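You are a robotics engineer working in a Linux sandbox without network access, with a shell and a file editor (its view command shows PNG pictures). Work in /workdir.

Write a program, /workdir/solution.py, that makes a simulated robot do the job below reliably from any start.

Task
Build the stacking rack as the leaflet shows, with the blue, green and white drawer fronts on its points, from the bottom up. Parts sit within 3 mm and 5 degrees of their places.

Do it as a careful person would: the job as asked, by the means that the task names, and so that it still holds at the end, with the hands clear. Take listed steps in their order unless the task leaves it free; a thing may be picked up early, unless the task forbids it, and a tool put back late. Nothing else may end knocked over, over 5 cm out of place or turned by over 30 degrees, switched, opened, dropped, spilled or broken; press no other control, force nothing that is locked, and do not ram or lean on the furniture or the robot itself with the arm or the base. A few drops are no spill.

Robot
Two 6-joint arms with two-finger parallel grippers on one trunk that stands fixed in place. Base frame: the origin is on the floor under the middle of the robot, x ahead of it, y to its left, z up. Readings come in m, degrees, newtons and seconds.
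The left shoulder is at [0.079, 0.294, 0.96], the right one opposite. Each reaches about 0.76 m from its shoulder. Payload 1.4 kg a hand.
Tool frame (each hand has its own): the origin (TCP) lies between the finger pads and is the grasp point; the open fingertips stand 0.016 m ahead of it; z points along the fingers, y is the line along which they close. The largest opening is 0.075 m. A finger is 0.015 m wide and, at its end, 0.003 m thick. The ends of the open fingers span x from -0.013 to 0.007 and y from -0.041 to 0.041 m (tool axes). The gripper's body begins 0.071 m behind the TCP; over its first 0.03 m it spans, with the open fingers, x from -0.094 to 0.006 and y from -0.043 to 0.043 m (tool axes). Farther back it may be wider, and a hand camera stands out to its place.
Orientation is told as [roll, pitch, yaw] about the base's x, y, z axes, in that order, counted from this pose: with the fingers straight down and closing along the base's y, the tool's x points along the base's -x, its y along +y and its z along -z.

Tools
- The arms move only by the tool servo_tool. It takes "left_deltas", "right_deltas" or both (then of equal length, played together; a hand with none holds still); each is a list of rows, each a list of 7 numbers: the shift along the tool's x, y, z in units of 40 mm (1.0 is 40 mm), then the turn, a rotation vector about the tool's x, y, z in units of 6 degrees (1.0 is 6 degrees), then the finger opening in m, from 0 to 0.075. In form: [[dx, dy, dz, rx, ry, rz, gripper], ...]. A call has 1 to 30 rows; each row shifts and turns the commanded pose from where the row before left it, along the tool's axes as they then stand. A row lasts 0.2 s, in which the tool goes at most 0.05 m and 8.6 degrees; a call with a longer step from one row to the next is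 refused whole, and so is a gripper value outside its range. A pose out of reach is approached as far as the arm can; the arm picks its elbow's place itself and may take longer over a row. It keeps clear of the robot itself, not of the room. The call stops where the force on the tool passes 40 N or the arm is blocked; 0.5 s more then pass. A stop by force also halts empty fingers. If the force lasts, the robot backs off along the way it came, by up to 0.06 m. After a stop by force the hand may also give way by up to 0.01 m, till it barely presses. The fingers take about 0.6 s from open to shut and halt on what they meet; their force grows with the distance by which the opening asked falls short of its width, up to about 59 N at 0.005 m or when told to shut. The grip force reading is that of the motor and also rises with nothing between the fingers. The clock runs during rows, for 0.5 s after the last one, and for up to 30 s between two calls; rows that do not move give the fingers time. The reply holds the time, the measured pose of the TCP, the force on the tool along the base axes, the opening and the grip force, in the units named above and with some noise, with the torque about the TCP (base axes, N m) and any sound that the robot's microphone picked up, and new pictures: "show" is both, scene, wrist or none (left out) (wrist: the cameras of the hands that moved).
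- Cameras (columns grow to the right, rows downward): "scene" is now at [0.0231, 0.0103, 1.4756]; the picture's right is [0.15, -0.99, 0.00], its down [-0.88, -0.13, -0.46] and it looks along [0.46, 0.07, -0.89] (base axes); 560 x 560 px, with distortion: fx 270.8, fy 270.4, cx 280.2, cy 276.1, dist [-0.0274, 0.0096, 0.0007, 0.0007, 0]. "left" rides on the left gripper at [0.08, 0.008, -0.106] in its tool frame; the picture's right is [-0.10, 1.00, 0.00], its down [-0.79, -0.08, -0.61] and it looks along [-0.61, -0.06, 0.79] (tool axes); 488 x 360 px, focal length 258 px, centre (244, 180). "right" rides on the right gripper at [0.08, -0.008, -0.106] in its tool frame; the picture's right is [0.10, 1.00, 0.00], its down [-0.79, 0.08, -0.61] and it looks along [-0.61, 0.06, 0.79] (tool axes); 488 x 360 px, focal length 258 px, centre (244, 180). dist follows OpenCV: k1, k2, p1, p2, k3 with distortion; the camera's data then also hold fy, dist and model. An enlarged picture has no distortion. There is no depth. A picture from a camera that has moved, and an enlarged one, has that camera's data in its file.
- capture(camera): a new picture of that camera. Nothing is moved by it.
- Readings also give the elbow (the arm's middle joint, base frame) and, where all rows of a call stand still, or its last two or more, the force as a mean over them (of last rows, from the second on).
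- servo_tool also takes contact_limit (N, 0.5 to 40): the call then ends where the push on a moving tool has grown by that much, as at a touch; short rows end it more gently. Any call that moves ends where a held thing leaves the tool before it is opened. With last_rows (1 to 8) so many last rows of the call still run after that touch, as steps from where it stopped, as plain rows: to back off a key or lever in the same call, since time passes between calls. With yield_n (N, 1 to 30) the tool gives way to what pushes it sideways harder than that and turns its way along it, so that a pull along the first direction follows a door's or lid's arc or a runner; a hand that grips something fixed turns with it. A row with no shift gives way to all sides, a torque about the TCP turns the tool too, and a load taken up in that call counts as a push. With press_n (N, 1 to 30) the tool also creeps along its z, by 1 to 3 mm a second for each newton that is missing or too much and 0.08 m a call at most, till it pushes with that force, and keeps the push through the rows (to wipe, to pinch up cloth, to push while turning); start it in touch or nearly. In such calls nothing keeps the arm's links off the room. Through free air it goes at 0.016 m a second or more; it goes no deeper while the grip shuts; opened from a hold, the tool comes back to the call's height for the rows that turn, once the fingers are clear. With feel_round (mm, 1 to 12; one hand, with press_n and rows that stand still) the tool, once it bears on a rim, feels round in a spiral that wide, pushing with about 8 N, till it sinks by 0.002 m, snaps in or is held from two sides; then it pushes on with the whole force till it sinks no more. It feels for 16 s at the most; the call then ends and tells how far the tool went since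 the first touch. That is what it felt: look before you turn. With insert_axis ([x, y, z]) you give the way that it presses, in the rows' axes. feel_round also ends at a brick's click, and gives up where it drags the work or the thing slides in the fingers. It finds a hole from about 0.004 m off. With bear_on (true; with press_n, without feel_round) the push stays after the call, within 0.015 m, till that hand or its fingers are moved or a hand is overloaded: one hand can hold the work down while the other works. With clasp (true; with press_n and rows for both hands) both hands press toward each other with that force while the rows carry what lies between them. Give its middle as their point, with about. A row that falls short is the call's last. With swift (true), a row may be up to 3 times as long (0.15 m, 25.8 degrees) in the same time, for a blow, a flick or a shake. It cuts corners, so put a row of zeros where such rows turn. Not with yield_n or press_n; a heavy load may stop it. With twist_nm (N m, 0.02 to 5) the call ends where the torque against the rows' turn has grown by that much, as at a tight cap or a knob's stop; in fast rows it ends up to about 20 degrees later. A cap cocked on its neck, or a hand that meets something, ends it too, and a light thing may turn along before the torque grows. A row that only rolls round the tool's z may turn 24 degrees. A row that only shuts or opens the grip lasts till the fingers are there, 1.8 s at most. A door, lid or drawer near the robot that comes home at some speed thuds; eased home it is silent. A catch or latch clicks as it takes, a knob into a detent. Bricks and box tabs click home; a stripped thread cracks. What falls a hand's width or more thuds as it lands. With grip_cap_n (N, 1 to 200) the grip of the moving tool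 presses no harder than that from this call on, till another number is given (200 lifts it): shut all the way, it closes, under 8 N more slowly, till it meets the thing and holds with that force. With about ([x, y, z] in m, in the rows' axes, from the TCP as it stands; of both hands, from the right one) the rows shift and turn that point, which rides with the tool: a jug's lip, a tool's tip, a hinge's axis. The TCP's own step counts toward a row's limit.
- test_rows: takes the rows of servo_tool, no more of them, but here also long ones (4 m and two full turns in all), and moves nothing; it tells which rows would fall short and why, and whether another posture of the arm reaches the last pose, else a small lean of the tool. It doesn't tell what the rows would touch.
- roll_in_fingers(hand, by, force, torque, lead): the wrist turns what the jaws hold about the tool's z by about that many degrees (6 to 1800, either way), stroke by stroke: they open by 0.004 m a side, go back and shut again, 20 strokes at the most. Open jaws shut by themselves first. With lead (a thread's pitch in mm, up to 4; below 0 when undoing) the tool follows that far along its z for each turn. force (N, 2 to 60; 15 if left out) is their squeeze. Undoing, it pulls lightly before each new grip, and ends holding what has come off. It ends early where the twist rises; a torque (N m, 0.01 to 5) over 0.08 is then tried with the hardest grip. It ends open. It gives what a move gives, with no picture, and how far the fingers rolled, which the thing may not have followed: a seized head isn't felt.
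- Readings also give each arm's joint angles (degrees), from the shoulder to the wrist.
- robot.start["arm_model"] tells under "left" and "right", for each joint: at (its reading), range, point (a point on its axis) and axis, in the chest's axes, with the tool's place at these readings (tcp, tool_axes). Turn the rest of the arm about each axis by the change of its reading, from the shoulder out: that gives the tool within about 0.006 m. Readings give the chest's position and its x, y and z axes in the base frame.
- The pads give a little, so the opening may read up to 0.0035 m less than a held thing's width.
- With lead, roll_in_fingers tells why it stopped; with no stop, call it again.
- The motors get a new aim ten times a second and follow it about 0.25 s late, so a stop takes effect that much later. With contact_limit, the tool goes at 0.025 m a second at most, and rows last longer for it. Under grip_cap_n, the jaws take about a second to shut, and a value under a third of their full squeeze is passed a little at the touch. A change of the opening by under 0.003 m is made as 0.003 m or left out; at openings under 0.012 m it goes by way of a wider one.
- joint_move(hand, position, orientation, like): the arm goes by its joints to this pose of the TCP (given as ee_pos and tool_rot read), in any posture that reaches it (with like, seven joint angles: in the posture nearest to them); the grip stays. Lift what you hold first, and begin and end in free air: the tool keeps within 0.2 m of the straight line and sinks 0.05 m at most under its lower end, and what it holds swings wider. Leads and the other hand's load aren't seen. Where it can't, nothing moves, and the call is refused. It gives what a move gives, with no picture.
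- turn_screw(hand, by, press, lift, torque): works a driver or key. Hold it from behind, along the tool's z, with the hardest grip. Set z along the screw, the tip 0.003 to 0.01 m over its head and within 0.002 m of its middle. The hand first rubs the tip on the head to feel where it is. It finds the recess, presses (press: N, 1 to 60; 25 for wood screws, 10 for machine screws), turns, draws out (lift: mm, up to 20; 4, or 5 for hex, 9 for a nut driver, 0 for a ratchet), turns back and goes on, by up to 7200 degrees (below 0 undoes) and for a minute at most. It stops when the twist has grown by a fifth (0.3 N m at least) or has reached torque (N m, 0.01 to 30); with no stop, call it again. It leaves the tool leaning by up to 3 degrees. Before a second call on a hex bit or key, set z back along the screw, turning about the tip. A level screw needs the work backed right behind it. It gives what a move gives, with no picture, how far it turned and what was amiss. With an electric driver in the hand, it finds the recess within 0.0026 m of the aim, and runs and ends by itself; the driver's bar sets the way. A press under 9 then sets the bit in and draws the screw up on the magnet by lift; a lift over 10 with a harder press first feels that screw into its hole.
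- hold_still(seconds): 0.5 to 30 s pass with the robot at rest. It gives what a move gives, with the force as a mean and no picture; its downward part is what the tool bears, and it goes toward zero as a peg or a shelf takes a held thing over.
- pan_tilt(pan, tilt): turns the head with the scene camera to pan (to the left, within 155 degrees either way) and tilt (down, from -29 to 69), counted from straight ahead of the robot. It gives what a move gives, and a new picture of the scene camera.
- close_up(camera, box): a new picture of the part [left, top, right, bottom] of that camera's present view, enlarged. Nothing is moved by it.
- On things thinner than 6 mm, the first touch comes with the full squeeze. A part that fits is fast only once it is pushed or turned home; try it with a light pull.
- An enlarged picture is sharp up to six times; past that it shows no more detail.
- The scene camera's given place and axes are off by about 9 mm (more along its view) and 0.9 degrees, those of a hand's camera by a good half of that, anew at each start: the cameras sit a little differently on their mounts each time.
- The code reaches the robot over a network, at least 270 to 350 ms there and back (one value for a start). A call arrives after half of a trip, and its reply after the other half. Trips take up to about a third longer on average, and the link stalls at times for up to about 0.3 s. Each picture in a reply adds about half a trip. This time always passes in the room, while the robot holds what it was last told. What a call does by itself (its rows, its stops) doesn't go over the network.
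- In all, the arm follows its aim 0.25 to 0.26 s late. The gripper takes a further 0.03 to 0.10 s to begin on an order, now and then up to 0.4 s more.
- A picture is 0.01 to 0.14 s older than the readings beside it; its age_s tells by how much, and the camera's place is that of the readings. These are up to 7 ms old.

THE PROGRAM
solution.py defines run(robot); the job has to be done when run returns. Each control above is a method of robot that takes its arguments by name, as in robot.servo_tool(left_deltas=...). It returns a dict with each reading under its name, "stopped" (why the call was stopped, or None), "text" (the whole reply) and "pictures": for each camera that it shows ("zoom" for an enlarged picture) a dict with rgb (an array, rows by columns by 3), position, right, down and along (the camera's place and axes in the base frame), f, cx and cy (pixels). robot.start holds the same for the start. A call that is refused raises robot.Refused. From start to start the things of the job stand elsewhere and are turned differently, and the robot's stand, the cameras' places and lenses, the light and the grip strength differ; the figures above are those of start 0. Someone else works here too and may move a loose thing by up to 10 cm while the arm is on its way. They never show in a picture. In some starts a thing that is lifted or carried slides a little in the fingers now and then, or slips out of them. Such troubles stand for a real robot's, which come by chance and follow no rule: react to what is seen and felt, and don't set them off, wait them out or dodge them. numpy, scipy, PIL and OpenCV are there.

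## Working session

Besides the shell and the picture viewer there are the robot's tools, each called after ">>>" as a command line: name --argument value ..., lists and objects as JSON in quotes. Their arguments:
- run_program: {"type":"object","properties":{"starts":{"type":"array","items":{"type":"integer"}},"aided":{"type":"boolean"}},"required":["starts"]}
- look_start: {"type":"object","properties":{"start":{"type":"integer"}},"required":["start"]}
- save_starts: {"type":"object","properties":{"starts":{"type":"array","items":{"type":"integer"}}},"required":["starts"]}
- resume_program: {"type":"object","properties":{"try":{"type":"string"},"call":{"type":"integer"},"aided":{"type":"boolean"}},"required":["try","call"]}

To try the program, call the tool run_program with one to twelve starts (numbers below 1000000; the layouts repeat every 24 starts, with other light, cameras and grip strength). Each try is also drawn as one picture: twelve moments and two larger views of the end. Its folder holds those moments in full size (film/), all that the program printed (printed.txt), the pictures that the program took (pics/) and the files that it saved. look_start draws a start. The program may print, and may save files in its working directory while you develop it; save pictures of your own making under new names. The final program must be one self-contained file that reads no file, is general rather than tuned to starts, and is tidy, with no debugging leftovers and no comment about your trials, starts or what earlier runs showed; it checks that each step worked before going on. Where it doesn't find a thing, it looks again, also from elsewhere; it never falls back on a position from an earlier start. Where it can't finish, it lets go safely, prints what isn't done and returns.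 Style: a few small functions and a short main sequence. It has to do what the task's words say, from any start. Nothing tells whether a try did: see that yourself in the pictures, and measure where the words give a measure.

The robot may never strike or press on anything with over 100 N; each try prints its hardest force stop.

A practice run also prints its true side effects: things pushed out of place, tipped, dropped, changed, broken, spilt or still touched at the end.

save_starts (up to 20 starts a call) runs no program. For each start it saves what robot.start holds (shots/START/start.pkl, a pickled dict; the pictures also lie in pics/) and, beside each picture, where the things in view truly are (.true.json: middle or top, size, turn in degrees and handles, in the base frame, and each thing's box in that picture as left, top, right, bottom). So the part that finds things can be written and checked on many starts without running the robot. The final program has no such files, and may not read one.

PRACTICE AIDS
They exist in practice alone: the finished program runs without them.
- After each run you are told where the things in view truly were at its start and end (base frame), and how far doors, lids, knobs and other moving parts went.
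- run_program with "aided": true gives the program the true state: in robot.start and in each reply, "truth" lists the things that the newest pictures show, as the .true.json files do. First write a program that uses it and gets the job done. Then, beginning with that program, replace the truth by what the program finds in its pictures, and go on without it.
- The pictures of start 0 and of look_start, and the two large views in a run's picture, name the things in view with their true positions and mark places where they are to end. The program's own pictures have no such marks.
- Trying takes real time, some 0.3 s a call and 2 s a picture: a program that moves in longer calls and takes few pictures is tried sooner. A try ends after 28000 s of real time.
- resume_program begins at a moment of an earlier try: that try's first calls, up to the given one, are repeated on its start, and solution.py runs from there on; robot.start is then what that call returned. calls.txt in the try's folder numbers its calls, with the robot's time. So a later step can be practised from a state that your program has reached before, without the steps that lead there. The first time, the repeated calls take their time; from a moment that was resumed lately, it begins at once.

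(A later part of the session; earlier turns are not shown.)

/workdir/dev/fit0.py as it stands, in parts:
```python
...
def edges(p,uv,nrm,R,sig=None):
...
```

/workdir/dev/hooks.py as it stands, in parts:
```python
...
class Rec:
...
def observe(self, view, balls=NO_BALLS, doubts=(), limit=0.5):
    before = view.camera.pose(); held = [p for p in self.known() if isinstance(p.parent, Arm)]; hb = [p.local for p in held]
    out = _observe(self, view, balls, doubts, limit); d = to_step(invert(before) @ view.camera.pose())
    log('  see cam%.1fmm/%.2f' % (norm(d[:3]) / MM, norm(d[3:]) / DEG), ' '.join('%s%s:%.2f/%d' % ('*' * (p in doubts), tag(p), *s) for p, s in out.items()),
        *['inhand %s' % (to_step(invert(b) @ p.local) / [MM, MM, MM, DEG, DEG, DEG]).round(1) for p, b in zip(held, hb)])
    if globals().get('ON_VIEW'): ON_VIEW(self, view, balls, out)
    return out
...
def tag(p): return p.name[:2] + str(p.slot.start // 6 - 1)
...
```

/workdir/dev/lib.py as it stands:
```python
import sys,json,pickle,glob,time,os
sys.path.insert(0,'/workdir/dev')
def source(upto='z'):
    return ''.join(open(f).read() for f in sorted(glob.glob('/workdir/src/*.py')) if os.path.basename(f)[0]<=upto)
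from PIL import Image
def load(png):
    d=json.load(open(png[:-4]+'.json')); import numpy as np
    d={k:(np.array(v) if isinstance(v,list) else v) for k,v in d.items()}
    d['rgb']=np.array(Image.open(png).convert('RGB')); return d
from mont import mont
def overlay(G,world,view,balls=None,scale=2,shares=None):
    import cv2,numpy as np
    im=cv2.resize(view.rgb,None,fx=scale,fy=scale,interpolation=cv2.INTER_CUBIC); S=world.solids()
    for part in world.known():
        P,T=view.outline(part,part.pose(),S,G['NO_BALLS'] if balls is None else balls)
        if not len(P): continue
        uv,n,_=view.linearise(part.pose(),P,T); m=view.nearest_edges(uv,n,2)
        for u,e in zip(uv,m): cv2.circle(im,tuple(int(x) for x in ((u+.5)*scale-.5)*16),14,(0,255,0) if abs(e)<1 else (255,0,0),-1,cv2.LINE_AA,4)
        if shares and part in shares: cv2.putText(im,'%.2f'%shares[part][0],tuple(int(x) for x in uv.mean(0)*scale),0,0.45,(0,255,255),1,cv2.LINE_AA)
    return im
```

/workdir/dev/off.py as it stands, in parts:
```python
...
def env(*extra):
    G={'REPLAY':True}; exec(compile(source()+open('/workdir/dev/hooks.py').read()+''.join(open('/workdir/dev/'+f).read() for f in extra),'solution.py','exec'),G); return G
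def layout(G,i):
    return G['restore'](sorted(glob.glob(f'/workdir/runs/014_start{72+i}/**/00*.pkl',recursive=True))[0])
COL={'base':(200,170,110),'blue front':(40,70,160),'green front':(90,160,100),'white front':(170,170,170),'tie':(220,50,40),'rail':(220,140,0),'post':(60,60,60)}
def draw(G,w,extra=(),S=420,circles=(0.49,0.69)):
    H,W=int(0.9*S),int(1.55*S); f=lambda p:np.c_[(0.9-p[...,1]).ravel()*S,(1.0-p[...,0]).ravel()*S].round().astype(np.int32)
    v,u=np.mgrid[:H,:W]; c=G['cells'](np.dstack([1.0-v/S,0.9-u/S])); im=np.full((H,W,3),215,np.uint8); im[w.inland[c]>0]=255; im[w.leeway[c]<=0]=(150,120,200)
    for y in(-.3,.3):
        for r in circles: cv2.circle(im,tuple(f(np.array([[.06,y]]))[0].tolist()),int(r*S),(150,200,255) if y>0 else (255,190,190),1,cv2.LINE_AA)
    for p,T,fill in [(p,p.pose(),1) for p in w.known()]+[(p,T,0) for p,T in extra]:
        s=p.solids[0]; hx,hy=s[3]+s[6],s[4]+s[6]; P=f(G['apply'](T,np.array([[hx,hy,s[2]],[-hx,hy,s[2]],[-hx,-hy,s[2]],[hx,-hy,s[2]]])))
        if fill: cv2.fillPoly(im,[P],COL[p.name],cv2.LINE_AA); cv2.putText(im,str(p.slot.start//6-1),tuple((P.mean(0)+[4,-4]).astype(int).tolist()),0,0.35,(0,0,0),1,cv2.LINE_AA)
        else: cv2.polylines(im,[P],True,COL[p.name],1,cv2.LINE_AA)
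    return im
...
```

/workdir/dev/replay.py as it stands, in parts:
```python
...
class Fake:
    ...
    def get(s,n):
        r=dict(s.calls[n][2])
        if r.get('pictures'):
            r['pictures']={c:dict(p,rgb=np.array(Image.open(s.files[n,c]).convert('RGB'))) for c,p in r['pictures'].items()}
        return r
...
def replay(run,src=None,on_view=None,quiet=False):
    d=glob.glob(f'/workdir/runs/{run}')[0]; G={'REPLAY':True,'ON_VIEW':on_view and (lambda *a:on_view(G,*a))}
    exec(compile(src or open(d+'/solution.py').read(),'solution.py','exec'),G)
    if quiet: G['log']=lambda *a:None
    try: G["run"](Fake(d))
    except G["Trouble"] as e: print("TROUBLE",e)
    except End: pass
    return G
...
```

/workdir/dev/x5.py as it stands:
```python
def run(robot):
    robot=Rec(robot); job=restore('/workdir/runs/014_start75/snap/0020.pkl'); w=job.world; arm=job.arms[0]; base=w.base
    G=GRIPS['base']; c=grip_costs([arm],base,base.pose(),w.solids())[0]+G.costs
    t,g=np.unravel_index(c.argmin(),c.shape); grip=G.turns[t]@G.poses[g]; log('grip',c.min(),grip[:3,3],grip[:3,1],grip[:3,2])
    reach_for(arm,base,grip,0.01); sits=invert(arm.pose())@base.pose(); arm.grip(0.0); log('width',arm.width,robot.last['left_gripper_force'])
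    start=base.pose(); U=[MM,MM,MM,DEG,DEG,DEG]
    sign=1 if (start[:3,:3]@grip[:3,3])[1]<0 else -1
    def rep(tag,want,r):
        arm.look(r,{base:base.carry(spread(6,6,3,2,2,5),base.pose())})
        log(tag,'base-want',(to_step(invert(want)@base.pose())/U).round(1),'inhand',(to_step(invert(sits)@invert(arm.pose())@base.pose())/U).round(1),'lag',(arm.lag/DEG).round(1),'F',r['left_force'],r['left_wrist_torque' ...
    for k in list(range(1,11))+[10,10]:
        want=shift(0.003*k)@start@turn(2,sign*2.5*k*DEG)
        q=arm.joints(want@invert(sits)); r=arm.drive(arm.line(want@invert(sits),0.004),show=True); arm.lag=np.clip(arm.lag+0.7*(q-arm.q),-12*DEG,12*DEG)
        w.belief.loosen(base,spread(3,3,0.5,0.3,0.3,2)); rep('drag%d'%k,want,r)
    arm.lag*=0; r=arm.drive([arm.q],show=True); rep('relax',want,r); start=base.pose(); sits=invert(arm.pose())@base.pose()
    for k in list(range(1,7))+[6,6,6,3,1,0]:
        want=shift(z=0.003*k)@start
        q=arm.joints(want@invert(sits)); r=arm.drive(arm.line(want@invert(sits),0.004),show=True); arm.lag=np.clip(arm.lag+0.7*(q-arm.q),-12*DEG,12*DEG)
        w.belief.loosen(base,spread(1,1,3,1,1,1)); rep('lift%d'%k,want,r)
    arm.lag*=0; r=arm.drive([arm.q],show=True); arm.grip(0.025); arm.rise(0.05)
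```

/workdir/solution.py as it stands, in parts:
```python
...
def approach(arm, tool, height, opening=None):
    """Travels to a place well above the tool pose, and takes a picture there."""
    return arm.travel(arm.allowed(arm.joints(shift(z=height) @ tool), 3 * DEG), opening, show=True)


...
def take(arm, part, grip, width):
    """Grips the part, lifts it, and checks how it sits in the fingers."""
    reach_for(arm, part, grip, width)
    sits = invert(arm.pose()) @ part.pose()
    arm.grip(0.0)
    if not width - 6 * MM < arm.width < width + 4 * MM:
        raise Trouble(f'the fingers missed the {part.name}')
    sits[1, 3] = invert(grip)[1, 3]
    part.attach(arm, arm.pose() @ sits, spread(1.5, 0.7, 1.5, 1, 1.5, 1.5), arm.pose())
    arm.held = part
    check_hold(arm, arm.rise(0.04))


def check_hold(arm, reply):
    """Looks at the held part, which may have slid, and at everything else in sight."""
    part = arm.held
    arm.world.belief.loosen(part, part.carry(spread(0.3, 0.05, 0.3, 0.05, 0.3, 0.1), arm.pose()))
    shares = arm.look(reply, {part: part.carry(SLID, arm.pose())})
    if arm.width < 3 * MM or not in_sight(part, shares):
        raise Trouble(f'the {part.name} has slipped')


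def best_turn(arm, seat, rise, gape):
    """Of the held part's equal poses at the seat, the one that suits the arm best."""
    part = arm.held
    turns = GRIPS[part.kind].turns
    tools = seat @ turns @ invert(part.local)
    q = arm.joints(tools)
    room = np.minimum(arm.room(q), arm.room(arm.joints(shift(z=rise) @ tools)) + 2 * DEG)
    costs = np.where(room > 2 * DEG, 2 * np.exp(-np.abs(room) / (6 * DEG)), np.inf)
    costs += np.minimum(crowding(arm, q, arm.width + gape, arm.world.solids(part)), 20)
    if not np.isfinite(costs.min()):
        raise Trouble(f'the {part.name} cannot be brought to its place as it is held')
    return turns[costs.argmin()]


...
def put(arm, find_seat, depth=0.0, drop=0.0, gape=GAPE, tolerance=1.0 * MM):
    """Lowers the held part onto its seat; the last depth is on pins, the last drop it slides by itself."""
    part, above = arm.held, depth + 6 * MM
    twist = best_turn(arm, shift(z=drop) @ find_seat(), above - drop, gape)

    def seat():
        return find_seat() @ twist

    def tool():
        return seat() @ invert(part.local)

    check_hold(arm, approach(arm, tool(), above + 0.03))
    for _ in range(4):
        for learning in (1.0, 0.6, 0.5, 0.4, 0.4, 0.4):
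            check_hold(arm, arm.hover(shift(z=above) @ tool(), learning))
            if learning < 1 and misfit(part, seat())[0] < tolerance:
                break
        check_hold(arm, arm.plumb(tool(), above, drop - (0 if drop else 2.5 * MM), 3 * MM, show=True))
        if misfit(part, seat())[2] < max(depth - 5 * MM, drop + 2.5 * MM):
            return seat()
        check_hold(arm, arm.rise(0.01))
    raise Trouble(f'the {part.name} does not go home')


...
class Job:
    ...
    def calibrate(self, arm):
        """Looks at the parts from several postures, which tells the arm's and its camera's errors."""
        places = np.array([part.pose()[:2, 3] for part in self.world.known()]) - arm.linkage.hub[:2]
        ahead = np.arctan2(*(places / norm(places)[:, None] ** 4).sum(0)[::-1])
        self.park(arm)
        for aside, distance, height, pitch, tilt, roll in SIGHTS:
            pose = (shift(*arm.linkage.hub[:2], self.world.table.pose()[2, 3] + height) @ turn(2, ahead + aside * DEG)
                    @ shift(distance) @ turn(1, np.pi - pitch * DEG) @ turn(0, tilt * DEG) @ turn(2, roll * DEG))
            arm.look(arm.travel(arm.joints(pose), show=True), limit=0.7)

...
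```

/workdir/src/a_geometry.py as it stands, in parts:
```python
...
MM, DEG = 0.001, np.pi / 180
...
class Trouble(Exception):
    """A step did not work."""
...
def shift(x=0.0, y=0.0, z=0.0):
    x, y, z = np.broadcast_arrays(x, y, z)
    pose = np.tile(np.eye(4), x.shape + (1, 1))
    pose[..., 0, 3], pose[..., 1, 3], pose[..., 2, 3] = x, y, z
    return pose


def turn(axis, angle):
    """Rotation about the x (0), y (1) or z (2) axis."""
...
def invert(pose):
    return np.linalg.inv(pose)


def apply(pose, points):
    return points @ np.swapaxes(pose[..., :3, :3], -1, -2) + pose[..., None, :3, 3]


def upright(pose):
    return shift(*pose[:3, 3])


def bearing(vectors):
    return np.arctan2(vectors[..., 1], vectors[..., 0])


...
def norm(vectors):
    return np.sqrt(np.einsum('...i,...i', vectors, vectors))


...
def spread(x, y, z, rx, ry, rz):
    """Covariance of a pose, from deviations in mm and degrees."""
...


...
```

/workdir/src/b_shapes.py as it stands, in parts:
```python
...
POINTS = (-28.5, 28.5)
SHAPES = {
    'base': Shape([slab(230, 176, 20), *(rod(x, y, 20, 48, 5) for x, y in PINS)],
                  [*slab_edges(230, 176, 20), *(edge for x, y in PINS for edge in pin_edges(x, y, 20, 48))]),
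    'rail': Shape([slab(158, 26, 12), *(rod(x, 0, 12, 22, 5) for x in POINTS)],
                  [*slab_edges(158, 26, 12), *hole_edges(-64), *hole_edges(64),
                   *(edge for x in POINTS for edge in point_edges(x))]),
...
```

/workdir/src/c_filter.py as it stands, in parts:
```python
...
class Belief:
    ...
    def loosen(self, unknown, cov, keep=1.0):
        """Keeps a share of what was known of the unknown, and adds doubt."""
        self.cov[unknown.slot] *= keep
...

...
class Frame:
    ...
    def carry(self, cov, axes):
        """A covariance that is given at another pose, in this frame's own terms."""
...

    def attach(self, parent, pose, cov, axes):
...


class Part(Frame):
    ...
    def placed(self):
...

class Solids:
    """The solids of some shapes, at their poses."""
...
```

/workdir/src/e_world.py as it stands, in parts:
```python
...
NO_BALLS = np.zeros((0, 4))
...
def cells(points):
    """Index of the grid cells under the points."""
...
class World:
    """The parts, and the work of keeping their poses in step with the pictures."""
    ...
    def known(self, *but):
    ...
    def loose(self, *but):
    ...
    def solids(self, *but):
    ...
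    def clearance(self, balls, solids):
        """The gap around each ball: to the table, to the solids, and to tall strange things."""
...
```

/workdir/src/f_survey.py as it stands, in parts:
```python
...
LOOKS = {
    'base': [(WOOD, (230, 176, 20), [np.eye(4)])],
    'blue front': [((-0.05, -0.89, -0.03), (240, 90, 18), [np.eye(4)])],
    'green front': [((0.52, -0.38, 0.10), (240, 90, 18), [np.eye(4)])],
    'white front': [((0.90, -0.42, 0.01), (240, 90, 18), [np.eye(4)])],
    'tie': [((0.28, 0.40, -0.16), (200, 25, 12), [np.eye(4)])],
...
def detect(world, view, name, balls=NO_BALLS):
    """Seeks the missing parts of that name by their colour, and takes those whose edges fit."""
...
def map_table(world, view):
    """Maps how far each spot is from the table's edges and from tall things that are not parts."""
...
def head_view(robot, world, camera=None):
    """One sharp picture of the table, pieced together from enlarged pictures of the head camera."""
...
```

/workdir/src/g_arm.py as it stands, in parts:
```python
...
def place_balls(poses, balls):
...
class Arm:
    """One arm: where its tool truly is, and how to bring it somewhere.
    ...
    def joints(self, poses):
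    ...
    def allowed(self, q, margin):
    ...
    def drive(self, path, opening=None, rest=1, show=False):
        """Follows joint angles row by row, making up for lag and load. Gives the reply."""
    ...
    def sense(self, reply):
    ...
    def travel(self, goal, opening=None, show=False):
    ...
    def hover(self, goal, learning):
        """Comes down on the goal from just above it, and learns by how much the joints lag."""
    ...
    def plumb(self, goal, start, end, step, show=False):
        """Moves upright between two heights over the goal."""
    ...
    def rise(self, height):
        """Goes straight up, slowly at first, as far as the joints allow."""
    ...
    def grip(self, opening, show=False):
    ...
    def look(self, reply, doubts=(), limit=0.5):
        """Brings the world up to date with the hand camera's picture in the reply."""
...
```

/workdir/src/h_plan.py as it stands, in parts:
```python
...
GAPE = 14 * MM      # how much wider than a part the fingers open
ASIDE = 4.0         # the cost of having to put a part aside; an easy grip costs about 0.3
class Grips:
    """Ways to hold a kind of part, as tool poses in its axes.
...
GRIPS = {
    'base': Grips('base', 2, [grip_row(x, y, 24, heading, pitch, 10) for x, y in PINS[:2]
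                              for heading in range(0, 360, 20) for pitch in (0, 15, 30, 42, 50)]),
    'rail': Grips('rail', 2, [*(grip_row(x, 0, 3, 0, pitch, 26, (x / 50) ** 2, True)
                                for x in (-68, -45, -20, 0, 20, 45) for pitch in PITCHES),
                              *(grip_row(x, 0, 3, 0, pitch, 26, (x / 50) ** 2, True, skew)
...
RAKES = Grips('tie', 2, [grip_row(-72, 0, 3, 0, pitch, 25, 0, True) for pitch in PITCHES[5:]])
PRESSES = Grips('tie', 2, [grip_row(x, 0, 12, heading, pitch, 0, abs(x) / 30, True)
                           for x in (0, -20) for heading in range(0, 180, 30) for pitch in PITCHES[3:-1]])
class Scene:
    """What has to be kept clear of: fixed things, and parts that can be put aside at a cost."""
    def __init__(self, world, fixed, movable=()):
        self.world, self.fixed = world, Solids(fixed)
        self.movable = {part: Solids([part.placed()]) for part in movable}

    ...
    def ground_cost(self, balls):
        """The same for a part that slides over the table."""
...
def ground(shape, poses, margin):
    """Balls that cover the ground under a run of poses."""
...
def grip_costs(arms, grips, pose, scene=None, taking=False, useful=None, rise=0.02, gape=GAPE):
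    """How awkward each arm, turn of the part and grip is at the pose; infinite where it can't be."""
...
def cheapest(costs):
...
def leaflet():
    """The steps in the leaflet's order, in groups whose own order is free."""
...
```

```bash
cd /workdir/src && cat >> h_plan.py <<'E'


# ---------------------------------------------------------------- plans

class Hold:
    """One arm and one grip: the cheapest in a table of costs by arm, turn of the part and grip."""

    def __init__(self, arms, grips, costs):
        self.side, twist, self.row = cheapest(costs)
        self.arm, self.grips, self.cost = arms[self.side], grips, costs.min()
        self.turn, self.width, self.span = grips.turns[twist], grips.widths[self.row], grips.spans[self.row]
        self.pose, self.entry = self.turn @ grips.poses[self.row], self.turn @ grips.entries[self.row]

    def only(self, costs):
        """The table with nothing left in it but this arm and grip."""
        kept = np.full_like(costs, np.inf)
        kept[self.side, :, self.row] = costs[self.side, :, self.row]
        return kept

    def space(self, poses, gape=GAPE):
        """What the arm takes up when it holds the part at the poses."""
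        return self.arm.space(self.arm.joints(poses @ self.pose), self.width + gape).reshape(-1, 4)

    def entry_space(self, pose):
        """What the arm and the swinging part take up as the part is gripped."""
        swing = ground(self.grips.shape, pose @ self.turn @ self.grips.swings[self.row, 1:], 5 * MM)
        return np.r_[self.arm.space(self.arm.joints(pose @ self.entry), self.span + GAPE),
                     swing if self.span > self.width else NO_BALLS]


def free_spots(world, shape, solids, avoid, random):
    """Poses on the table that are clear of the solids and of the balls to avoid, and the gap around each."""
    x, y, heading = random.uniform((0.2, -0.7, 0), (0.7, 0.95, np.pi), (8000, 3)).T
    spots = world.table.pose() @ shift(x, y) @ turn(2, heading)
    balls = place_balls(spots, shape.ground)
    edge = np.minimum(world.inland[cells(balls)], world.leeway[cells(balls)]) - 10 * MM
    gaps = (np.minimum(edge, solids.distance(balls[..., :3], 0.07)) - balls[..., 3]).min(1)
    top = world.table.pose()[2, 3] + shape.edges[:, 2].max()
    for ball in avoid[avoid[:, 2] - avoid[:, 3] < top + 10 * MM]:
        near = np.flatnonzero((gaps > 0) & (norm(spots[:, :2, 3] - ball[:2]) < 0.2))
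        across = np.maximum(norm(balls[near, :, :2] - ball[:2]) - balls[near, :, 3], 0).min(1)
        gaps[near] = np.minimum(gaps[near], np.hypot(across, max(ball[2] - top, 0)) - ball[3] + 4 * MM)
    kept = np.flatnonzero(gaps > 12 * MM)[:500]
    return spots[kept], gaps[kept]


def slide(start, goals, shares):
    """Poses on the way over the table from the start to each goal, by the lesser turn."""
    angles = (bearing(goals[..., 0]) - bearing(start[:, 0]) + np.pi / 2) % np.pi - np.pi / 2
    ways = (goals - start)[..., None, :2, 3] * shares[:, None]
    return shift(ways[..., 0], ways[..., 1]) @ start @ turn(2, angles[..., None] * shares)


def trail(pose, point, way, shares):
    """Poses through which a rail may swing as it is pulled along the way by one of its points."""
    tail = -np.sign(point) * pose[:3, 0]
    first = bearing(tail) - bearing(-way)
    lengths = norm(way) * shares / np.array([[0.11], [0.3]])
    angles = 2 * (np.arctan(np.tan(first / 2) * np.exp(-lengths)) - np.arctan(np.tan(first / 2)))
    return shift(*np.outer(way, shares)) @ pose @ shift(point) @ turn(2, angles) @ shift(-point)


def hook_pose(rail, point, heading):
    """A tie's pose, sloping down along the heading, with its far hole on the rail's point."""
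    return upright(rail @ shift(point, 0, 16 * MM)) @ turn(2, heading) @ turn(1, 10 * DEG) @ shift(-85 * MM)
E
cat > i_hands.py <<'E'


# ---------------------------------------------------------------- taking and putting

NUDGED = spread(6, 6, 0.2, 0.1, 0.1, 4)
SLID = spread(6, 1.5, 6, 2, 7, 3)
RESTING = spread(1.5, 1.5, 0.1, 0.05, 0.05, 1.5)
DRAGGED = spread(12, 12, 0.1, 0.05, 0.05, 8)


def approach(arm, tool, height, opening=None):
    """Travels to a place well above the tool pose, and takes a picture there."""
    return arm.travel(arm.allowed(arm.joints(shift(z=height) @ tool), 3 * DEG), opening, show=True)


def check_place(arm, reply, part, doubt=NUDGED):
    """Looks at a part that is not held, and at everything else in sight."""
    if arm.look(reply, {part: part.carry(doubt, upright(part.pose()))}).get(part, 0) < 0.45:
        part.misses += 2
        raise Trouble(f'the {part.name} is not where it was expected')


def check_hold(arm, reply):
    """Looks at the held part, which may have slid, and at everything else in sight."""
    part = arm.held
    arm.world.belief.loosen(part, part.carry(spread(0.3, 0.05, 0.3, 0.05, 0.3, 0.1), arm.pose()))
    if arm.look(reply, {part: part.carry(SLID, arm.pose())}).get(part, 0) < 0.45 or arm.width < 3 * MM:
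        raise Trouble(f'the {part.name} has slipped')


def reach_for(arm, part, entry, opening):
    """Brings the fingers down to the entry pose on the part."""
    def miss():
        return (arm.pose() - part.pose() @ entry)[:3, 3]

    check_place(arm, approach(arm, part.pose() @ entry, 0.07, opening), part)
    for learning in (1.0, 0.6, 0.5, 0.5):
        check_place(arm, arm.hover(shift(z=0.022) @ part.pose() @ entry, learning), part)
        if norm(miss()[:2]) < 1.8 * MM and abs(miss()[2] - 0.022) < 3 * MM:
            break
    arm.plumb(part.pose() @ entry, 0.022, 0, 6 * MM)
    if miss()[2] > 1.5 * MM:
        arm.plumb(part.pose() @ entry, 0, -min(miss()[2], 5 * MM), 0.01)


def clasp(hold, part):
    """Shuts the fingers on the part. Gives its pose in the tool's axes."""
    arm = hold.arm
    reach_for(arm, part, hold.entry, hold.span + GAPE)
    sits = invert(arm.pose()) @ part.pose() @ hold.entry @ invert(hold.pose)
    sits[1, 3] = invert(hold.pose)[1, 3]
    arm.grip(0.0)
    if not hold.width - 5 * MM < arm.width < hold.width + 3 * MM:
        arm.grip(hold.span + GAPE)
        raise Trouble(f'the fingers missed the {part.name}')
    return sits


def take(hold, part):
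    """Grips the part, lifts it, and checks how it sits in the fingers."""
    arm, sits = hold.arm, clasp(hold, part)
    part.attach(arm, arm.pose() @ sits, spread(2, 0.7, 2, 1, 1.5, 1.5), arm.pose())
    arm.held = part
    check_hold(arm, arm.rise(0.04))


def misfit(part, seat):
    """How far the part's ends are from the seat: sideways, and in height."""
    half = 0.8 * part.shape.solids[0, 3]
    ends = np.array([[-half, 0, 0], [half, 0, 0]])
    misses = apply(part.pose(), ends) - apply(seat, ends)
    return norm(misses[:, :2]).max(), misses[:, 2].max()


def best_turn(arm, seat, rise, gape):
    """Of the held part's equal poses at the seat, the one that suits the arm best."""
    part, world = arm.held, arm.world
    turns = GRIPS[part.kind].turns
    tools = seat @ turns @ invert(part.local)
    q = arm.joints(tools)
    room = np.minimum(arm.room(q), arm.room(arm.joints(shift(z=rise) @ tools)) + 2 * DEG)
    costs = np.where(room > -2 * DEG, np.exp(-np.maximum(room, -2 * DEG) / (4 * DEG)) * 2, np.inf)
    gaps = Scene(world, [other.placed() for other in world.known(part)]).arm_gaps(arm.balls(q, arm.width + gape))
    costs += np.where(gaps.min(1) > -2.5 * MM, np.exp(-np.maximum(gaps, 0) / (6 * MM)).mean(1) * 30, np.inf)
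    if not np.isfinite(costs.min()):
        raise Trouble(f'the {part.name} cannot be brought to its place as it is held')
    return turns[costs.argmin()]


def put(arm, frame, seat, tolerance, depth=0.0, drop=0.0, gape=GAPE):
    """Lowers the held part onto a seat that is given in the frame's axes. Gives the seat as it was met."""
    part, above = arm.held, depth + 6 * MM
    seat = seat @ best_turn(arm, shift(z=drop) @ frame.pose() @ seat, above - drop, gape)

    def tool():
        return frame.pose() @ seat @ invert(part.local)

    check_hold(arm, approach(arm, tool(), above + 0.03))
    for _ in range(5):
        for learning in (1.0, 0.6, 0.5, 0.4, 0.4):
            check_hold(arm, arm.hover(shift(z=above) @ tool(), learning))
            aside, height = misfit(part, frame.pose() @ seat)
            if aside < tolerance and abs(height - above) < 3 * MM:
                break
        check_hold(arm, arm.plumb(tool(), above, drop or -2.5 * MM, 3 * MM, show=True))
        if misfit(part, frame.pose() @ seat)[1] < max(depth - 6 * MM, drop + 2.5 * MM):
            return seat
        check_hold(arm, arm.rise(0.01))
    raise Trouble(f'the {part.name} does not go home')


def release(arm, frame, seat, cov, gape=GAPE):
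    """Opens the fingers, draws them up, and looks for the part at the seat."""
    part = arm.held
    arm.grip(arm.width + max(gape + 2 * MM, 3.5 * MM))
    arm.held = None
    part.attach(frame, frame.pose() @ seat, cov, upright(frame.pose() @ seat))
    check_place(arm, arm.rise(0.055), part, 4 * cov)


def set_down(arm, spot):
    """Puts the held part on the table."""
    table = arm.world.table
    release(arm, table, put(arm, table, invert(table.pose()) @ spot, 4 * MM), RESTING)


def press(hold, part, seat):
    """Pushes a part that hangs on its pins down to the seat, with shut fingers."""
    arm = hold.arm
    reach_for(arm, part, hold.entry, 0.0)
    arm.plumb(part.pose() @ hold.entry, 0, -misfit(part, seat)[1] - 12 * MM, 4 * MM)
    part.attach(part.parent, seat, UNSURE, seat)
    arm.rise(0.01)
    check_place(arm, arm.rise(0.055), part, 4 * UNSURE)


def drag(hold, part, goal):
    """Slides the part over the table. The joints give under the load, so the aim leads by as much."""
    arm, table, start = hold.arm, hold.arm.world.table, part.pose()
    sits = clasp(hold, part)
    way = norm((slide(start, goal, np.ones(1))[0] @ hold.pose - start @ hold.pose)[:3, 3]) + 0.02
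    shares = np.r_[np.linspace(0, 1, 3 + int(way / (8 * MM))), 1, 1]
    path = arm.joints(slide(start, goal, shares) @ invert(sits))
    try:
        for a, b in zip(path, path[1:]):
            arm.drive(np.linspace(a, b, 3)[1:])
            arm.lag = np.clip(0.93 * arm.lag + 0.7 * (b - arm.q), -8 * DEG, 8 * DEG)
    finally:
        arm.lag = np.zeros(6)
        arm.drive([arm.q])
        pose = arm.pose() @ sits
        pose = table.pose() @ shift(*pose[:2, 3]) @ turn(2, bearing(pose[:, 0]))
        part.attach(table, pose, DRAGGED, pose)
        arm.grip(hold.span + 2 * GAPE)
    check_place(arm, arm.rise(0.1), part, DRAGGED)


def pull(arm, rail, point, heading, way):
    """Hooks the held tie over one of the rail's points, and pulls the rail along the way."""
    table = arm.world.table
    put(arm, rail, invert(rail.pose()) @ hook_pose(rail.pose(), point, heading), 2 * MM, 6 * MM)
    tool, end = shift(z=-2.5 * MM) @ hook_pose(rail.pose(), point, heading) @ invert(arm.held.local), trail(rail.pose(), point, way, np.ones(1))[0, 0]
    arm.drive(arm.joints(shift(*np.outer(way, np.linspace(0, 1, 2 + int(norm(way) / (6 * MM))))) @ tool))
    rail.attach(table, end, spread(4, 4, 0.1, 0.05, 0.05, 15), upright(end @ shift(point)))
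    check_place(arm, arm.rise(0.055), rail)
E
python3 - <<'E'
s=open('i_hands.py').read()
s=s.replace("DRAGGED = ","UNSURE = spread(1, 1, 3, 1.5, 1.5, 0.7)\nPINNED = spread(0.35, 0.35, 0.2, 0.15, 0.15, 0.2)\nDRAGGED = ")
s=s.replace("""    gaps = Scene(world, [other.placed() for other in world.known(part)]).arm_gaps(arm.balls(q, arm.width + gape))
""","""    gaps = world.clearance(arm.balls(q, arm.width + gape), world.solids(part))
""")
open('i_hands.py','w').write(s)
E
cat > j_job.py <<'E'


# ---------------------------------------------------------------- the job

# Postures for learning an arm's errors: turn aside, distance, height, pitch, side tilt, roll.
SIGHTS = [(0, 0.30, 0.24, 0, 0, 0), (-20, 0.38, 0.19, 10, 15, 45), (20, 0.38, 0.19, 10, -15, -45),
          (0, 0.48, 0.17, 25, 0, 0), (0, 0.28, 0.15, 20, 0, 0)]


class Job:
    """Decides what to do next. Each move's method does one thing, and gives True once nothing is left to do."""

    def __init__(self, robot):
        self.robot, self.world, self.head = robot, World(), None
        self.arms = [Arm(robot, self.world, side) for side in ('left', 'right')]
        self.base, self.site = self.world.base, None
        self.groups = leaflet()
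        self.steps = [step for group in self.groups for step in group]
        self.random, self.failures = np.random.default_rng(0), 0

    # Looking

    def park(self, *but):
        for arm in self.arms:
            if arm not in but and np.abs(arm.q - arm.home).max() > 8 * DEG:
                arm.travel(arm.home)

    def survey(self):
        """Looks over the table with the head, drops what is not in its place, and seeks what is missing."""
        world, first = self.world, self.head is None
        self.park()
        if first:
            self.robot.pan_tilt(pan=12, tilt=57)
        view = head_view(self.robot, world, self.head)
        self.head = view.camera
        for part, share in world.observe(view, limit=2).items():
            part.found = part.fitted or share > 0.4
        for name in LOOKS:
            if first and name == 'post' and self.base.found:
                map_table(world, view)
                detect(world, view, name)
                map_table(world, view)
            detect(world, view, name)
        for part in world.parts:
            part.misses = 0

    def calibrate(self, arm):
        """Looks at the parts from several postures, which tells the arm's and its camera's errors."""
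        places = np.array([part.pose()[:2, 3] for part in self.world.known()]) - arm.linkage.hub[:2]
        ahead = bearing((places / norm(places)[:, None] ** 4).sum(0))
        self.park(arm)
        for aside, distance, height, pitch, tilt, roll in SIGHTS:
            pose = (shift(*arm.linkage.hub[:2], self.world.table.pose()[2, 3] + height) @ turn(2, ahead + aside * DEG)
                    @ shift(distance) @ turn(1, np.pi - pitch * DEG) @ turn(0, tilt * DEG) @ turn(2, roll * DEG))
            arm.look(arm.travel(arm.joints(pose), show=True), limit=0.7)

    # Weighing the choices

    def scene(self, part, keep=()):
        """Everything but the part; loose parts can be put aside unless they are to be kept."""
        movable = self.world.loose(part, *keep)
        return Scene(self.world, [other.placed() for other in self.world.known(part, *movable)], movable)

    def rack_pose(self):
        return self.base.pose() if self.site is None else self.site

    def rack(self, last):
        """The rack as it will stand when that step's turn has come."""
        earlier = self.steps[:self.steps.index(last)]
        return [(self.base.shape, self.rack_pose()), *((SHAPES[step.kind], self.rack_pose() @ step.seat) for step in earlier)]

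    def last_step(self, part):
        return [step for step in self.steps if step.name == part.name][-1]

    def picks(self, part, scene, grips=None):
        """The costs of taking the part; after failures they are shuffled a little, so that other ways get tried."""
        costs = grip_costs(self.arms, grips or GRIPS[part.kind], part.pose(), scene, taking=True)
        return costs + 0.6 * self.failures * self.random.random(costs.shape)

    def seat_costs(self, step, scene):
        pose = shift(z=step.drop) @ self.rack_pose() @ step.seat
        return grip_costs(self.arms, GRIPS[step.kind], pose, scene, rise=step.depth - step.drop + 0.014, gape=step.gape)

    def find_spot(self, part, grips, picks, avoid=NO_BALLS, step=None):
        """The best place on the table for the part: the cost of getting it there and onward, the pose, the hold."""
        step = step or self.last_step(part)
        others = [other.placed() for other in self.world.known(part)]
        now, later = Scene(self.world, others), Scene(self.world, others + self.rack(step))
        seats = np.minimum(self.seat_costs(step, Scene(self.world, self.rack(step))).min(1, keepdims=True), ASIDE + 2)
        spots, gaps = free_spots(self.world, part.shape, later.fixed, avoid, self.random)

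        def costs(i, now=None, later=None):
            there = grip_costs(self.arms, grips, spots[i], now, useful=picks.min(1)).min(-2, keepdims=True)
            onward = (grip_costs(self.arms, GRIPS[part.kind], spots[i], later, taking=True) + seats).min()
            return picks + there + onward + 3 * np.exp(-gaps[i] / 0.015)

        rough = np.array([costs(i).min() for i in range(len(spots))])
        best = np.inf, None, None
        for i in np.argsort(rough)[:60]:
            if rough[i] < best[0] - 0.4:
                hold = Hold(self.arms, grips, costs(i, now, later))
                best = min(best, (hold.cost, spots[i], hold), key=lambda option: option[0])
        return best

    def plan_pull(self, rail, scene):
        """The best way to rake the rail into reach: cost, hold on the tie, tie, point, heading, way, space."""
        shares, pulls = np.linspace(0, 1, 5), []
        for arm, point in itertools.product(self.arms, np.array(POINTS) * MM):
            out = (rail.pose() @ shift(point))[:2, 3] - arm.linkage.hub[:2]
            for aside, length in itertools.product((-60, -30, 0, 30, 60), (0.05, 0.1, 0.16)) if norm(out) < 0.85 else ():
                way = -length * turn(2, bearing(out) + aside * DEG)[:3, 0]
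                poses = trail(rail.pose(), point, way, shares)
                swept = ground(rail.shape, poses[:, 1:].reshape(-1, 4, 4), 10 * MM)
                cost = scene.ground_cost(swept) + 5 * length + abs(aside) / 90
                if np.isfinite(cost):
                    cost += np.mean([min(grip_costs(self.arms, GRIPS['rail'], pose, scene, True).min(), 3 * ASIDE)
                                     for pose in poses[:, -1]])
                    pulls.append((cost, arm, point, bearing(out), way, swept))
        best = (np.inf,)
        for tie in (part for part in self.world.loose() if part.kind == 'tie'):
            picks = self.picks(tie, self.scene(tie, [rail]), RAKES)
            rest = Scene(self.world, scene.placed, [part for part in scene.movable if part is not tie])
            for cost, arm, point, ahead, way, swept in sorted(pulls, key=lambda option: option[0]):
                for heading in ahead + np.array([0, -25, 25]) * DEG if cost + picks.min() < best[0] else ():
                    ties = shift(*np.outer(way, shares)) @ hook_pose(rail.pose(), point, heading)
                    held = place_balls(ties, tie.shape.ground + [0, 0, 0, 3 * MM])
                    costs = grip_costs(self.arms, RAKES, ties, rest)[:, :, :1].max(0) + picks
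                    costs[1 - self.arms.index(arm)] = np.inf
                    hold = Hold(self.arms, RAKES, costs + cost + rest.ground_cost(held.reshape(-1, 4)))
                    if hold.cost < best[0]:
                        space = np.r_[swept, held.reshape(-1, 4), hold.space(ties @ hold.turn)]
                        best = hold.cost, hold, tie, point, heading, way, space
        return best

    def plan_site(self):
        """The best way to bring the base where all seats are in easy reach: the site, the hold, the space."""
        start, scene, grips = self.base.pose(), self.scene(self.base), GRIPS['base']
        hub = self.world.table.pose() @ shift(*self.arms[0].linkage.hub[:2])
        ahead = hub @ shift(np.arange(0.34, 0.53, 0.02)[:, None]) @ turn(2, np.arange(0, 180, 7.5) * DEG)
        sites = hub @ turn(2, np.arange(-40, 13, 3)[:, None, None] * DEG) @ invert(hub) @ ahead
        costs = np.broadcast_to(2 * self.site_costs(ahead), sites.shape[:-2]).ravel()
        paths = slide(start, sites.reshape(-1, 4, 4)[costs < 3], np.linspace(0, 1, 7))
        costs = costs[costs < 3] + 6 * norm((paths[:, -1] - start)[:, :3, 3]) + norm((paths[:, -1] - start)[:, :3, 0])
        costs += [scene.ground_cost(ground(self.base.shape, path[1:], 14 * MM)) / 2 for path in paths]
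        picks, best = self.picks(self.base, scene), (np.inf,)
        for i in np.argsort(costs)[:200]:
            if costs[i] + picks.min() < best[0] - 0.3:
                along = grip_costs(self.arms, grips, paths[i, 2::2], scene, useful=picks.min(1)).max(0)
                hold = Hold(self.arms, grips, costs[i] + picks + along)
                if hold.cost < best[0]:
                    best = hold.cost, paths[i, -1], hold, np.r_[hold.space(paths[i]), ground(self.base.shape, paths[i, 1:], 14 * MM)]
        return best

    def site_costs(self, sites):
        """How awkward the hardest of the top seats is, for each pose of the base."""
        worst = 0
        for step in self.steps[-5:]:
            grips = GRIPS[step.kind]
            costs = grip_costs(self.arms[:1], grips, sites @ step.seat, rise=step.depth + 0.014) + grips.costs
            worst = np.maximum(worst, costs.min((-3, -2, -1)))
        return worst

    # Moves

    def clear(self, scene, space, keep, avoid=NO_BALLS):
        """Puts aside one of the parts that stand in the space. Gives True if there was none."""
        blockers = scene.blockers(space)
        if blockers:
            part = min(blockers, key=lambda part: self.picks(part, self.scene(part, keep)).min())
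            self.put_aside(part, keep, np.r_[avoid, space])
        return not blockers

    def put_aside(self, part, keep=(), avoid=NO_BALLS, step=None):
        scene = self.scene(part, keep)
        picks = self.picks(part, scene)
        if not np.isfinite(picks.min()):
            return self.rake(part, keep, avoid)
        cost, spot, hold = self.find_spot(part, GRIPS[part.kind], picks, avoid, step)
        if not np.isfinite(cost):
            raise Trouble(f'there is no room to put the {part.name} aside')
        if self.clear(scene, hold.entry_space(part.pose()), (*keep, part), avoid):
            self.park(hold.arm)
            take(hold, part)
            set_down(hold.arm, spot)

    def lay_down(self, arm, avoid=NO_BALLS):
        """Puts what the arm holds on the best free spot."""
        part = arm.held
        grips = Grips(part.kind, len(GRIPS[part.kind].turns), [(invert(part.local), np.eye(4)[None], arm.width, arm.width, 0.0)])
        picks = np.where([[[other is arm]] for other in self.arms], 0, np.inf)
        cost, spot, _ = self.find_spot(part, grips, picks, avoid)
        if not np.isfinite(cost):
            raise Trouble(f'there is no room to put the {part.name} down')
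        set_down(arm, spot)

    def rake(self, rail, keep=(), avoid=NO_BALLS):
        """Pulls a rail that is out of reach nearer, with a tie for a hook."""
        plan = self.plan_pull(rail, self.scene(rail, keep)) if rail.kind == 'rail' else (np.inf,)
        if not np.isfinite(plan[0]):
            raise Trouble(f'a {rail.name} is out of reach')
        _, hold, tie, point, heading, way, space = plan
        if self.clear(self.scene(tie, (*keep, rail)), np.r_[space, hold.entry_space(tie.pose())], (*keep, rail, tie), avoid):
            self.park(hold.arm)
            take(hold, tie)
            pull(hold.arm, rail, point, heading, way)
            self.lay_down(hold.arm, np.r_[avoid, space])

    def move_base(self):
        """Slides the base to where the arm reaches all of its seats."""
        self.site = None
        if self.site_costs(self.base.pose()) < 1.2:
            return True
        plan = self.plan_site()
        if not np.isfinite(plan[0]):
            raise Trouble('the base cannot be brought into reach')
        _, self.site, hold, space = plan
        if self.clear(self.scene(self.base), space, ()):
            self.park(hold.arm)
            drag(hold, self.base, self.site)

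    def cut_off(self, part):
        """Whether the growing rack will stand in the way of fetching the part."""
        scene = Scene(self.world, self.rack(self.last_step(part)))
        return (grip_costs(self.arms, GRIPS[part.kind], part.pose(), scene, taking=True).min() > ASIDE
                and (part.kind != 'rail' or self.plan_pull(part, scene)[0] > 2.5 * ASIDE))

    def rescue(self):
        """Moves a part away that the growing rack would cut off."""
        part = next(filter(self.cut_off, self.world.loose()), None)
        return part is None or self.put_aside(part)

    def fit(self, group):
        """Works toward the group's next step, the farthest first."""
        left = [step for step in group if not step.part]
        if not left:
            return True
        step = max(left, key=lambda step: norm((self.base.pose() @ step.seat)[:2, 3] - self.arms[0].linkage.hub[:2]))
        stock = [part for part in self.world.loose() if part.name == step.name]
        if not stock:
            raise Trouble(f'no {step.name} is to be seen')
        grips, options = GRIPS[step.kind], []
        later = Scene(self.world, self.rack(self.last_step(stock[0])))
        for part in stock:
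            scene = self.scene(part)
            picks, seats = self.picks(part, scene), self.seat_costs(step, scene)
            hold = Hold(self.arms, grips, picks + seats.min(1, keepdims=True))
            urgent = grip_costs(self.arms, grips, part.pose(), later, taking=True).min() > ASIDE
            cost = min(hold.cost, picks.min() + ASIDE + 1.5) - 2 * urgent
            options.append((cost, part, scene, hold, Hold(self.arms, grips, hold.only(seats)), picks.min()))
        cost, part, scene, hold, seated, pick = min(options, key=lambda option: option[0])
        if not np.isfinite(cost):
            return self.rake(min(stock, key=lambda part: min(norm(part.pose()[:2, 3] - arm.linkage.hub[:2]) for arm in self.arms)))
        if hold.cost > pick + ASIDE + 1.5:
            return self.put_aside(part, step=step)
        space = np.r_[hold.entry_space(part.pose()), seated.space(shift(z=step.drop) @ self.base.pose() @ step.seat, step.gape)]
        if self.clear(scene, space, (part,)):
            self.park(hold.arm)
            take(hold, part)
            self.mount(hold.arm, step)

    def mount(self, arm, step):
        """Puts the held part on the rack, and sees that it sits right."""
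        part, base = arm.held, self.base
        self.world.belief.loosen(base, spread(0.4, 0.4, 0, 0, 0, 0.15))
        seat = put(arm, base, step.seat, 1.4 * MM, step.depth, step.drop, step.gape)
        release(arm, base, seat, UNSURE, step.gape)
        aside, height = misfit(part, base.pose() @ seat)
        if part.kind in ('rail', 'tie') and aside < 2.5 * MM and height > 2 * MM:
            hold = Hold(self.arms, PRESSES, self.picks(part, self.scene(part, self.world.parts), PRESSES))
            if np.isfinite(hold.cost):
                self.park(hold.arm)
                press(hold, part, base.pose() @ seat)
                aside, height = misfit(part, base.pose() @ seat)
        if aside > 2 * MM or height > 2 * MM:
            raise Trouble(f'the {part.name} does not sit right')
        if step.depth:
            part.attach(base, base.pose() @ seat, PINNED, base.pose() @ seat)
        step.part, part.fitted, self.failures = part, True, 0

    def recover(self):
        """Frees the hands after a move that failed, and looks again."""
        for arm in self.arms:
            if arm.held and arm.width < 5 * MM:
                arm.held.found, arm.held = False, None
            if np.abs(arm.q - arm.home).max() > 8 * DEG:
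                arm.rise(0.04)
            if arm.held:
                self.lay_down(arm)

    def repeat(self, move, *arguments):
        """Makes the move until nothing is left for it to do."""
        for _ in range(30):
            try:
                if self.failures:
                    self.recover()
                if any(part.misses > 1 or not part.found for part in self.world.parts if not part.fitted):
                    self.survey()
                if move(*arguments):
                    return
            except (Trouble, self.robot.Refused) as trouble:
                print(trouble)
                self.failures += 1
                if self.failures > 6:
                    raise
        raise Trouble('the work makes no headway')


def run(robot):
    job = Job(robot)
    job.survey()
    for arm in job.arms[::-1]:
        job.calibrate(arm)
    build(job)


def build(job):
    if not job.steps[0].part:
        job.repeat(job.move_base)
    for group in job.groups:
        if group is not job.groups[0]:
            job.repeat(job.rescue)
        job.repeat(job.fit, group)
    job.park()
E
python3 - <<'E'
s=open('h_plan.py').read()
s=s.replace("self.world, self.fixed = world, Solids(fixed)","self.world, self.placed, self.fixed = world, fixed, Solids(fixed)")
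open('h_plan.py','w').write(s)
s=open('../dev/hooks.py').read()
s=s.replace("'%s%s:%.2f/%d' % ('*' * (p in doubts), tag(p), *s)","'%s%s:%.2f' % ('*' * (p in doubts), tag(p), s)")
open('../dev/hooks.py','w').write(s)
s=open('../dev/lib.py').read()
s=s.replace("shares[part][0]","shares[part]");open('../dev/lib.py','w').write(s)
s=open('../dev/off.py').read()
s=s.replace("s=p.solids[0]","s=p.shape.solids[0]");open('../dev/off.py','w').write(s)
E
cd ../dev; cat > relayout.py <<'E'
"""rebuilds the layouts from the recorded surveys with the present code"""
from replay import *
src=source()+open('/workdir/dev/hooks.py').read()+'''
def run(robot):
    robot=Rec(robot); job=Job(robot); w=job.world; global JOB; JOB=job
    robot.servo_tool(left_deltas=0,show='none') ; robot.servo_tool(right_deltas=0,show='none')
    job.park=lambda *a:None; job.survey(); del job.park
    rep=robot._r
    while rep.n+1<len(rep.calls):
        rep.n+=1; r=rep.get(rep.n); arm=job.arms['right_deltas' in rep.calls[rep.n][1]]; arm.sense(r)
        if r.get('pictures'): arm.look(r,limit=0.7)
'''
os.makedirs('/workdir/lay',exist_ok=True)
for i in map(int,sys.argv[1:]):
    G=replay(f'014_start{72+i}',src,quiet=True); job=G['JOB']
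    print(i,[p.name for p in job.world.parts if not p.found],[(G['tag'](p),p.misses) for p in job.world.parts if p.misses],job.world.table.pose()[2,3].round(4))
    with open(f'/workdir/lay/{i}.pkl','wb') as f: G['_P'](f).dump(job)
E
(python3 relayout.py 0 1 2 3 4 5 & python3 relayout.py 6 7 8 9 10 11; wait); sed -i "s#return G\['restore'\].*#return G['restore'](f'/workdir/lay/{i}.pkl')#" off.py; python3 off.py
```

```text
6 [] [] 0.7376
7 [] [] 0.7331
8 [] [] 0.7357
9 [] [] 0.7357
10 [] [] 0.7365
11 [] [] 0.7366
0 [] [] 0.7375
1 [] [] 0.7396
2 [] [('po19', 1)] 0.738
3 [] [] 0.7352
4 [] [] 0.7375
5 [] [] 0.736
```

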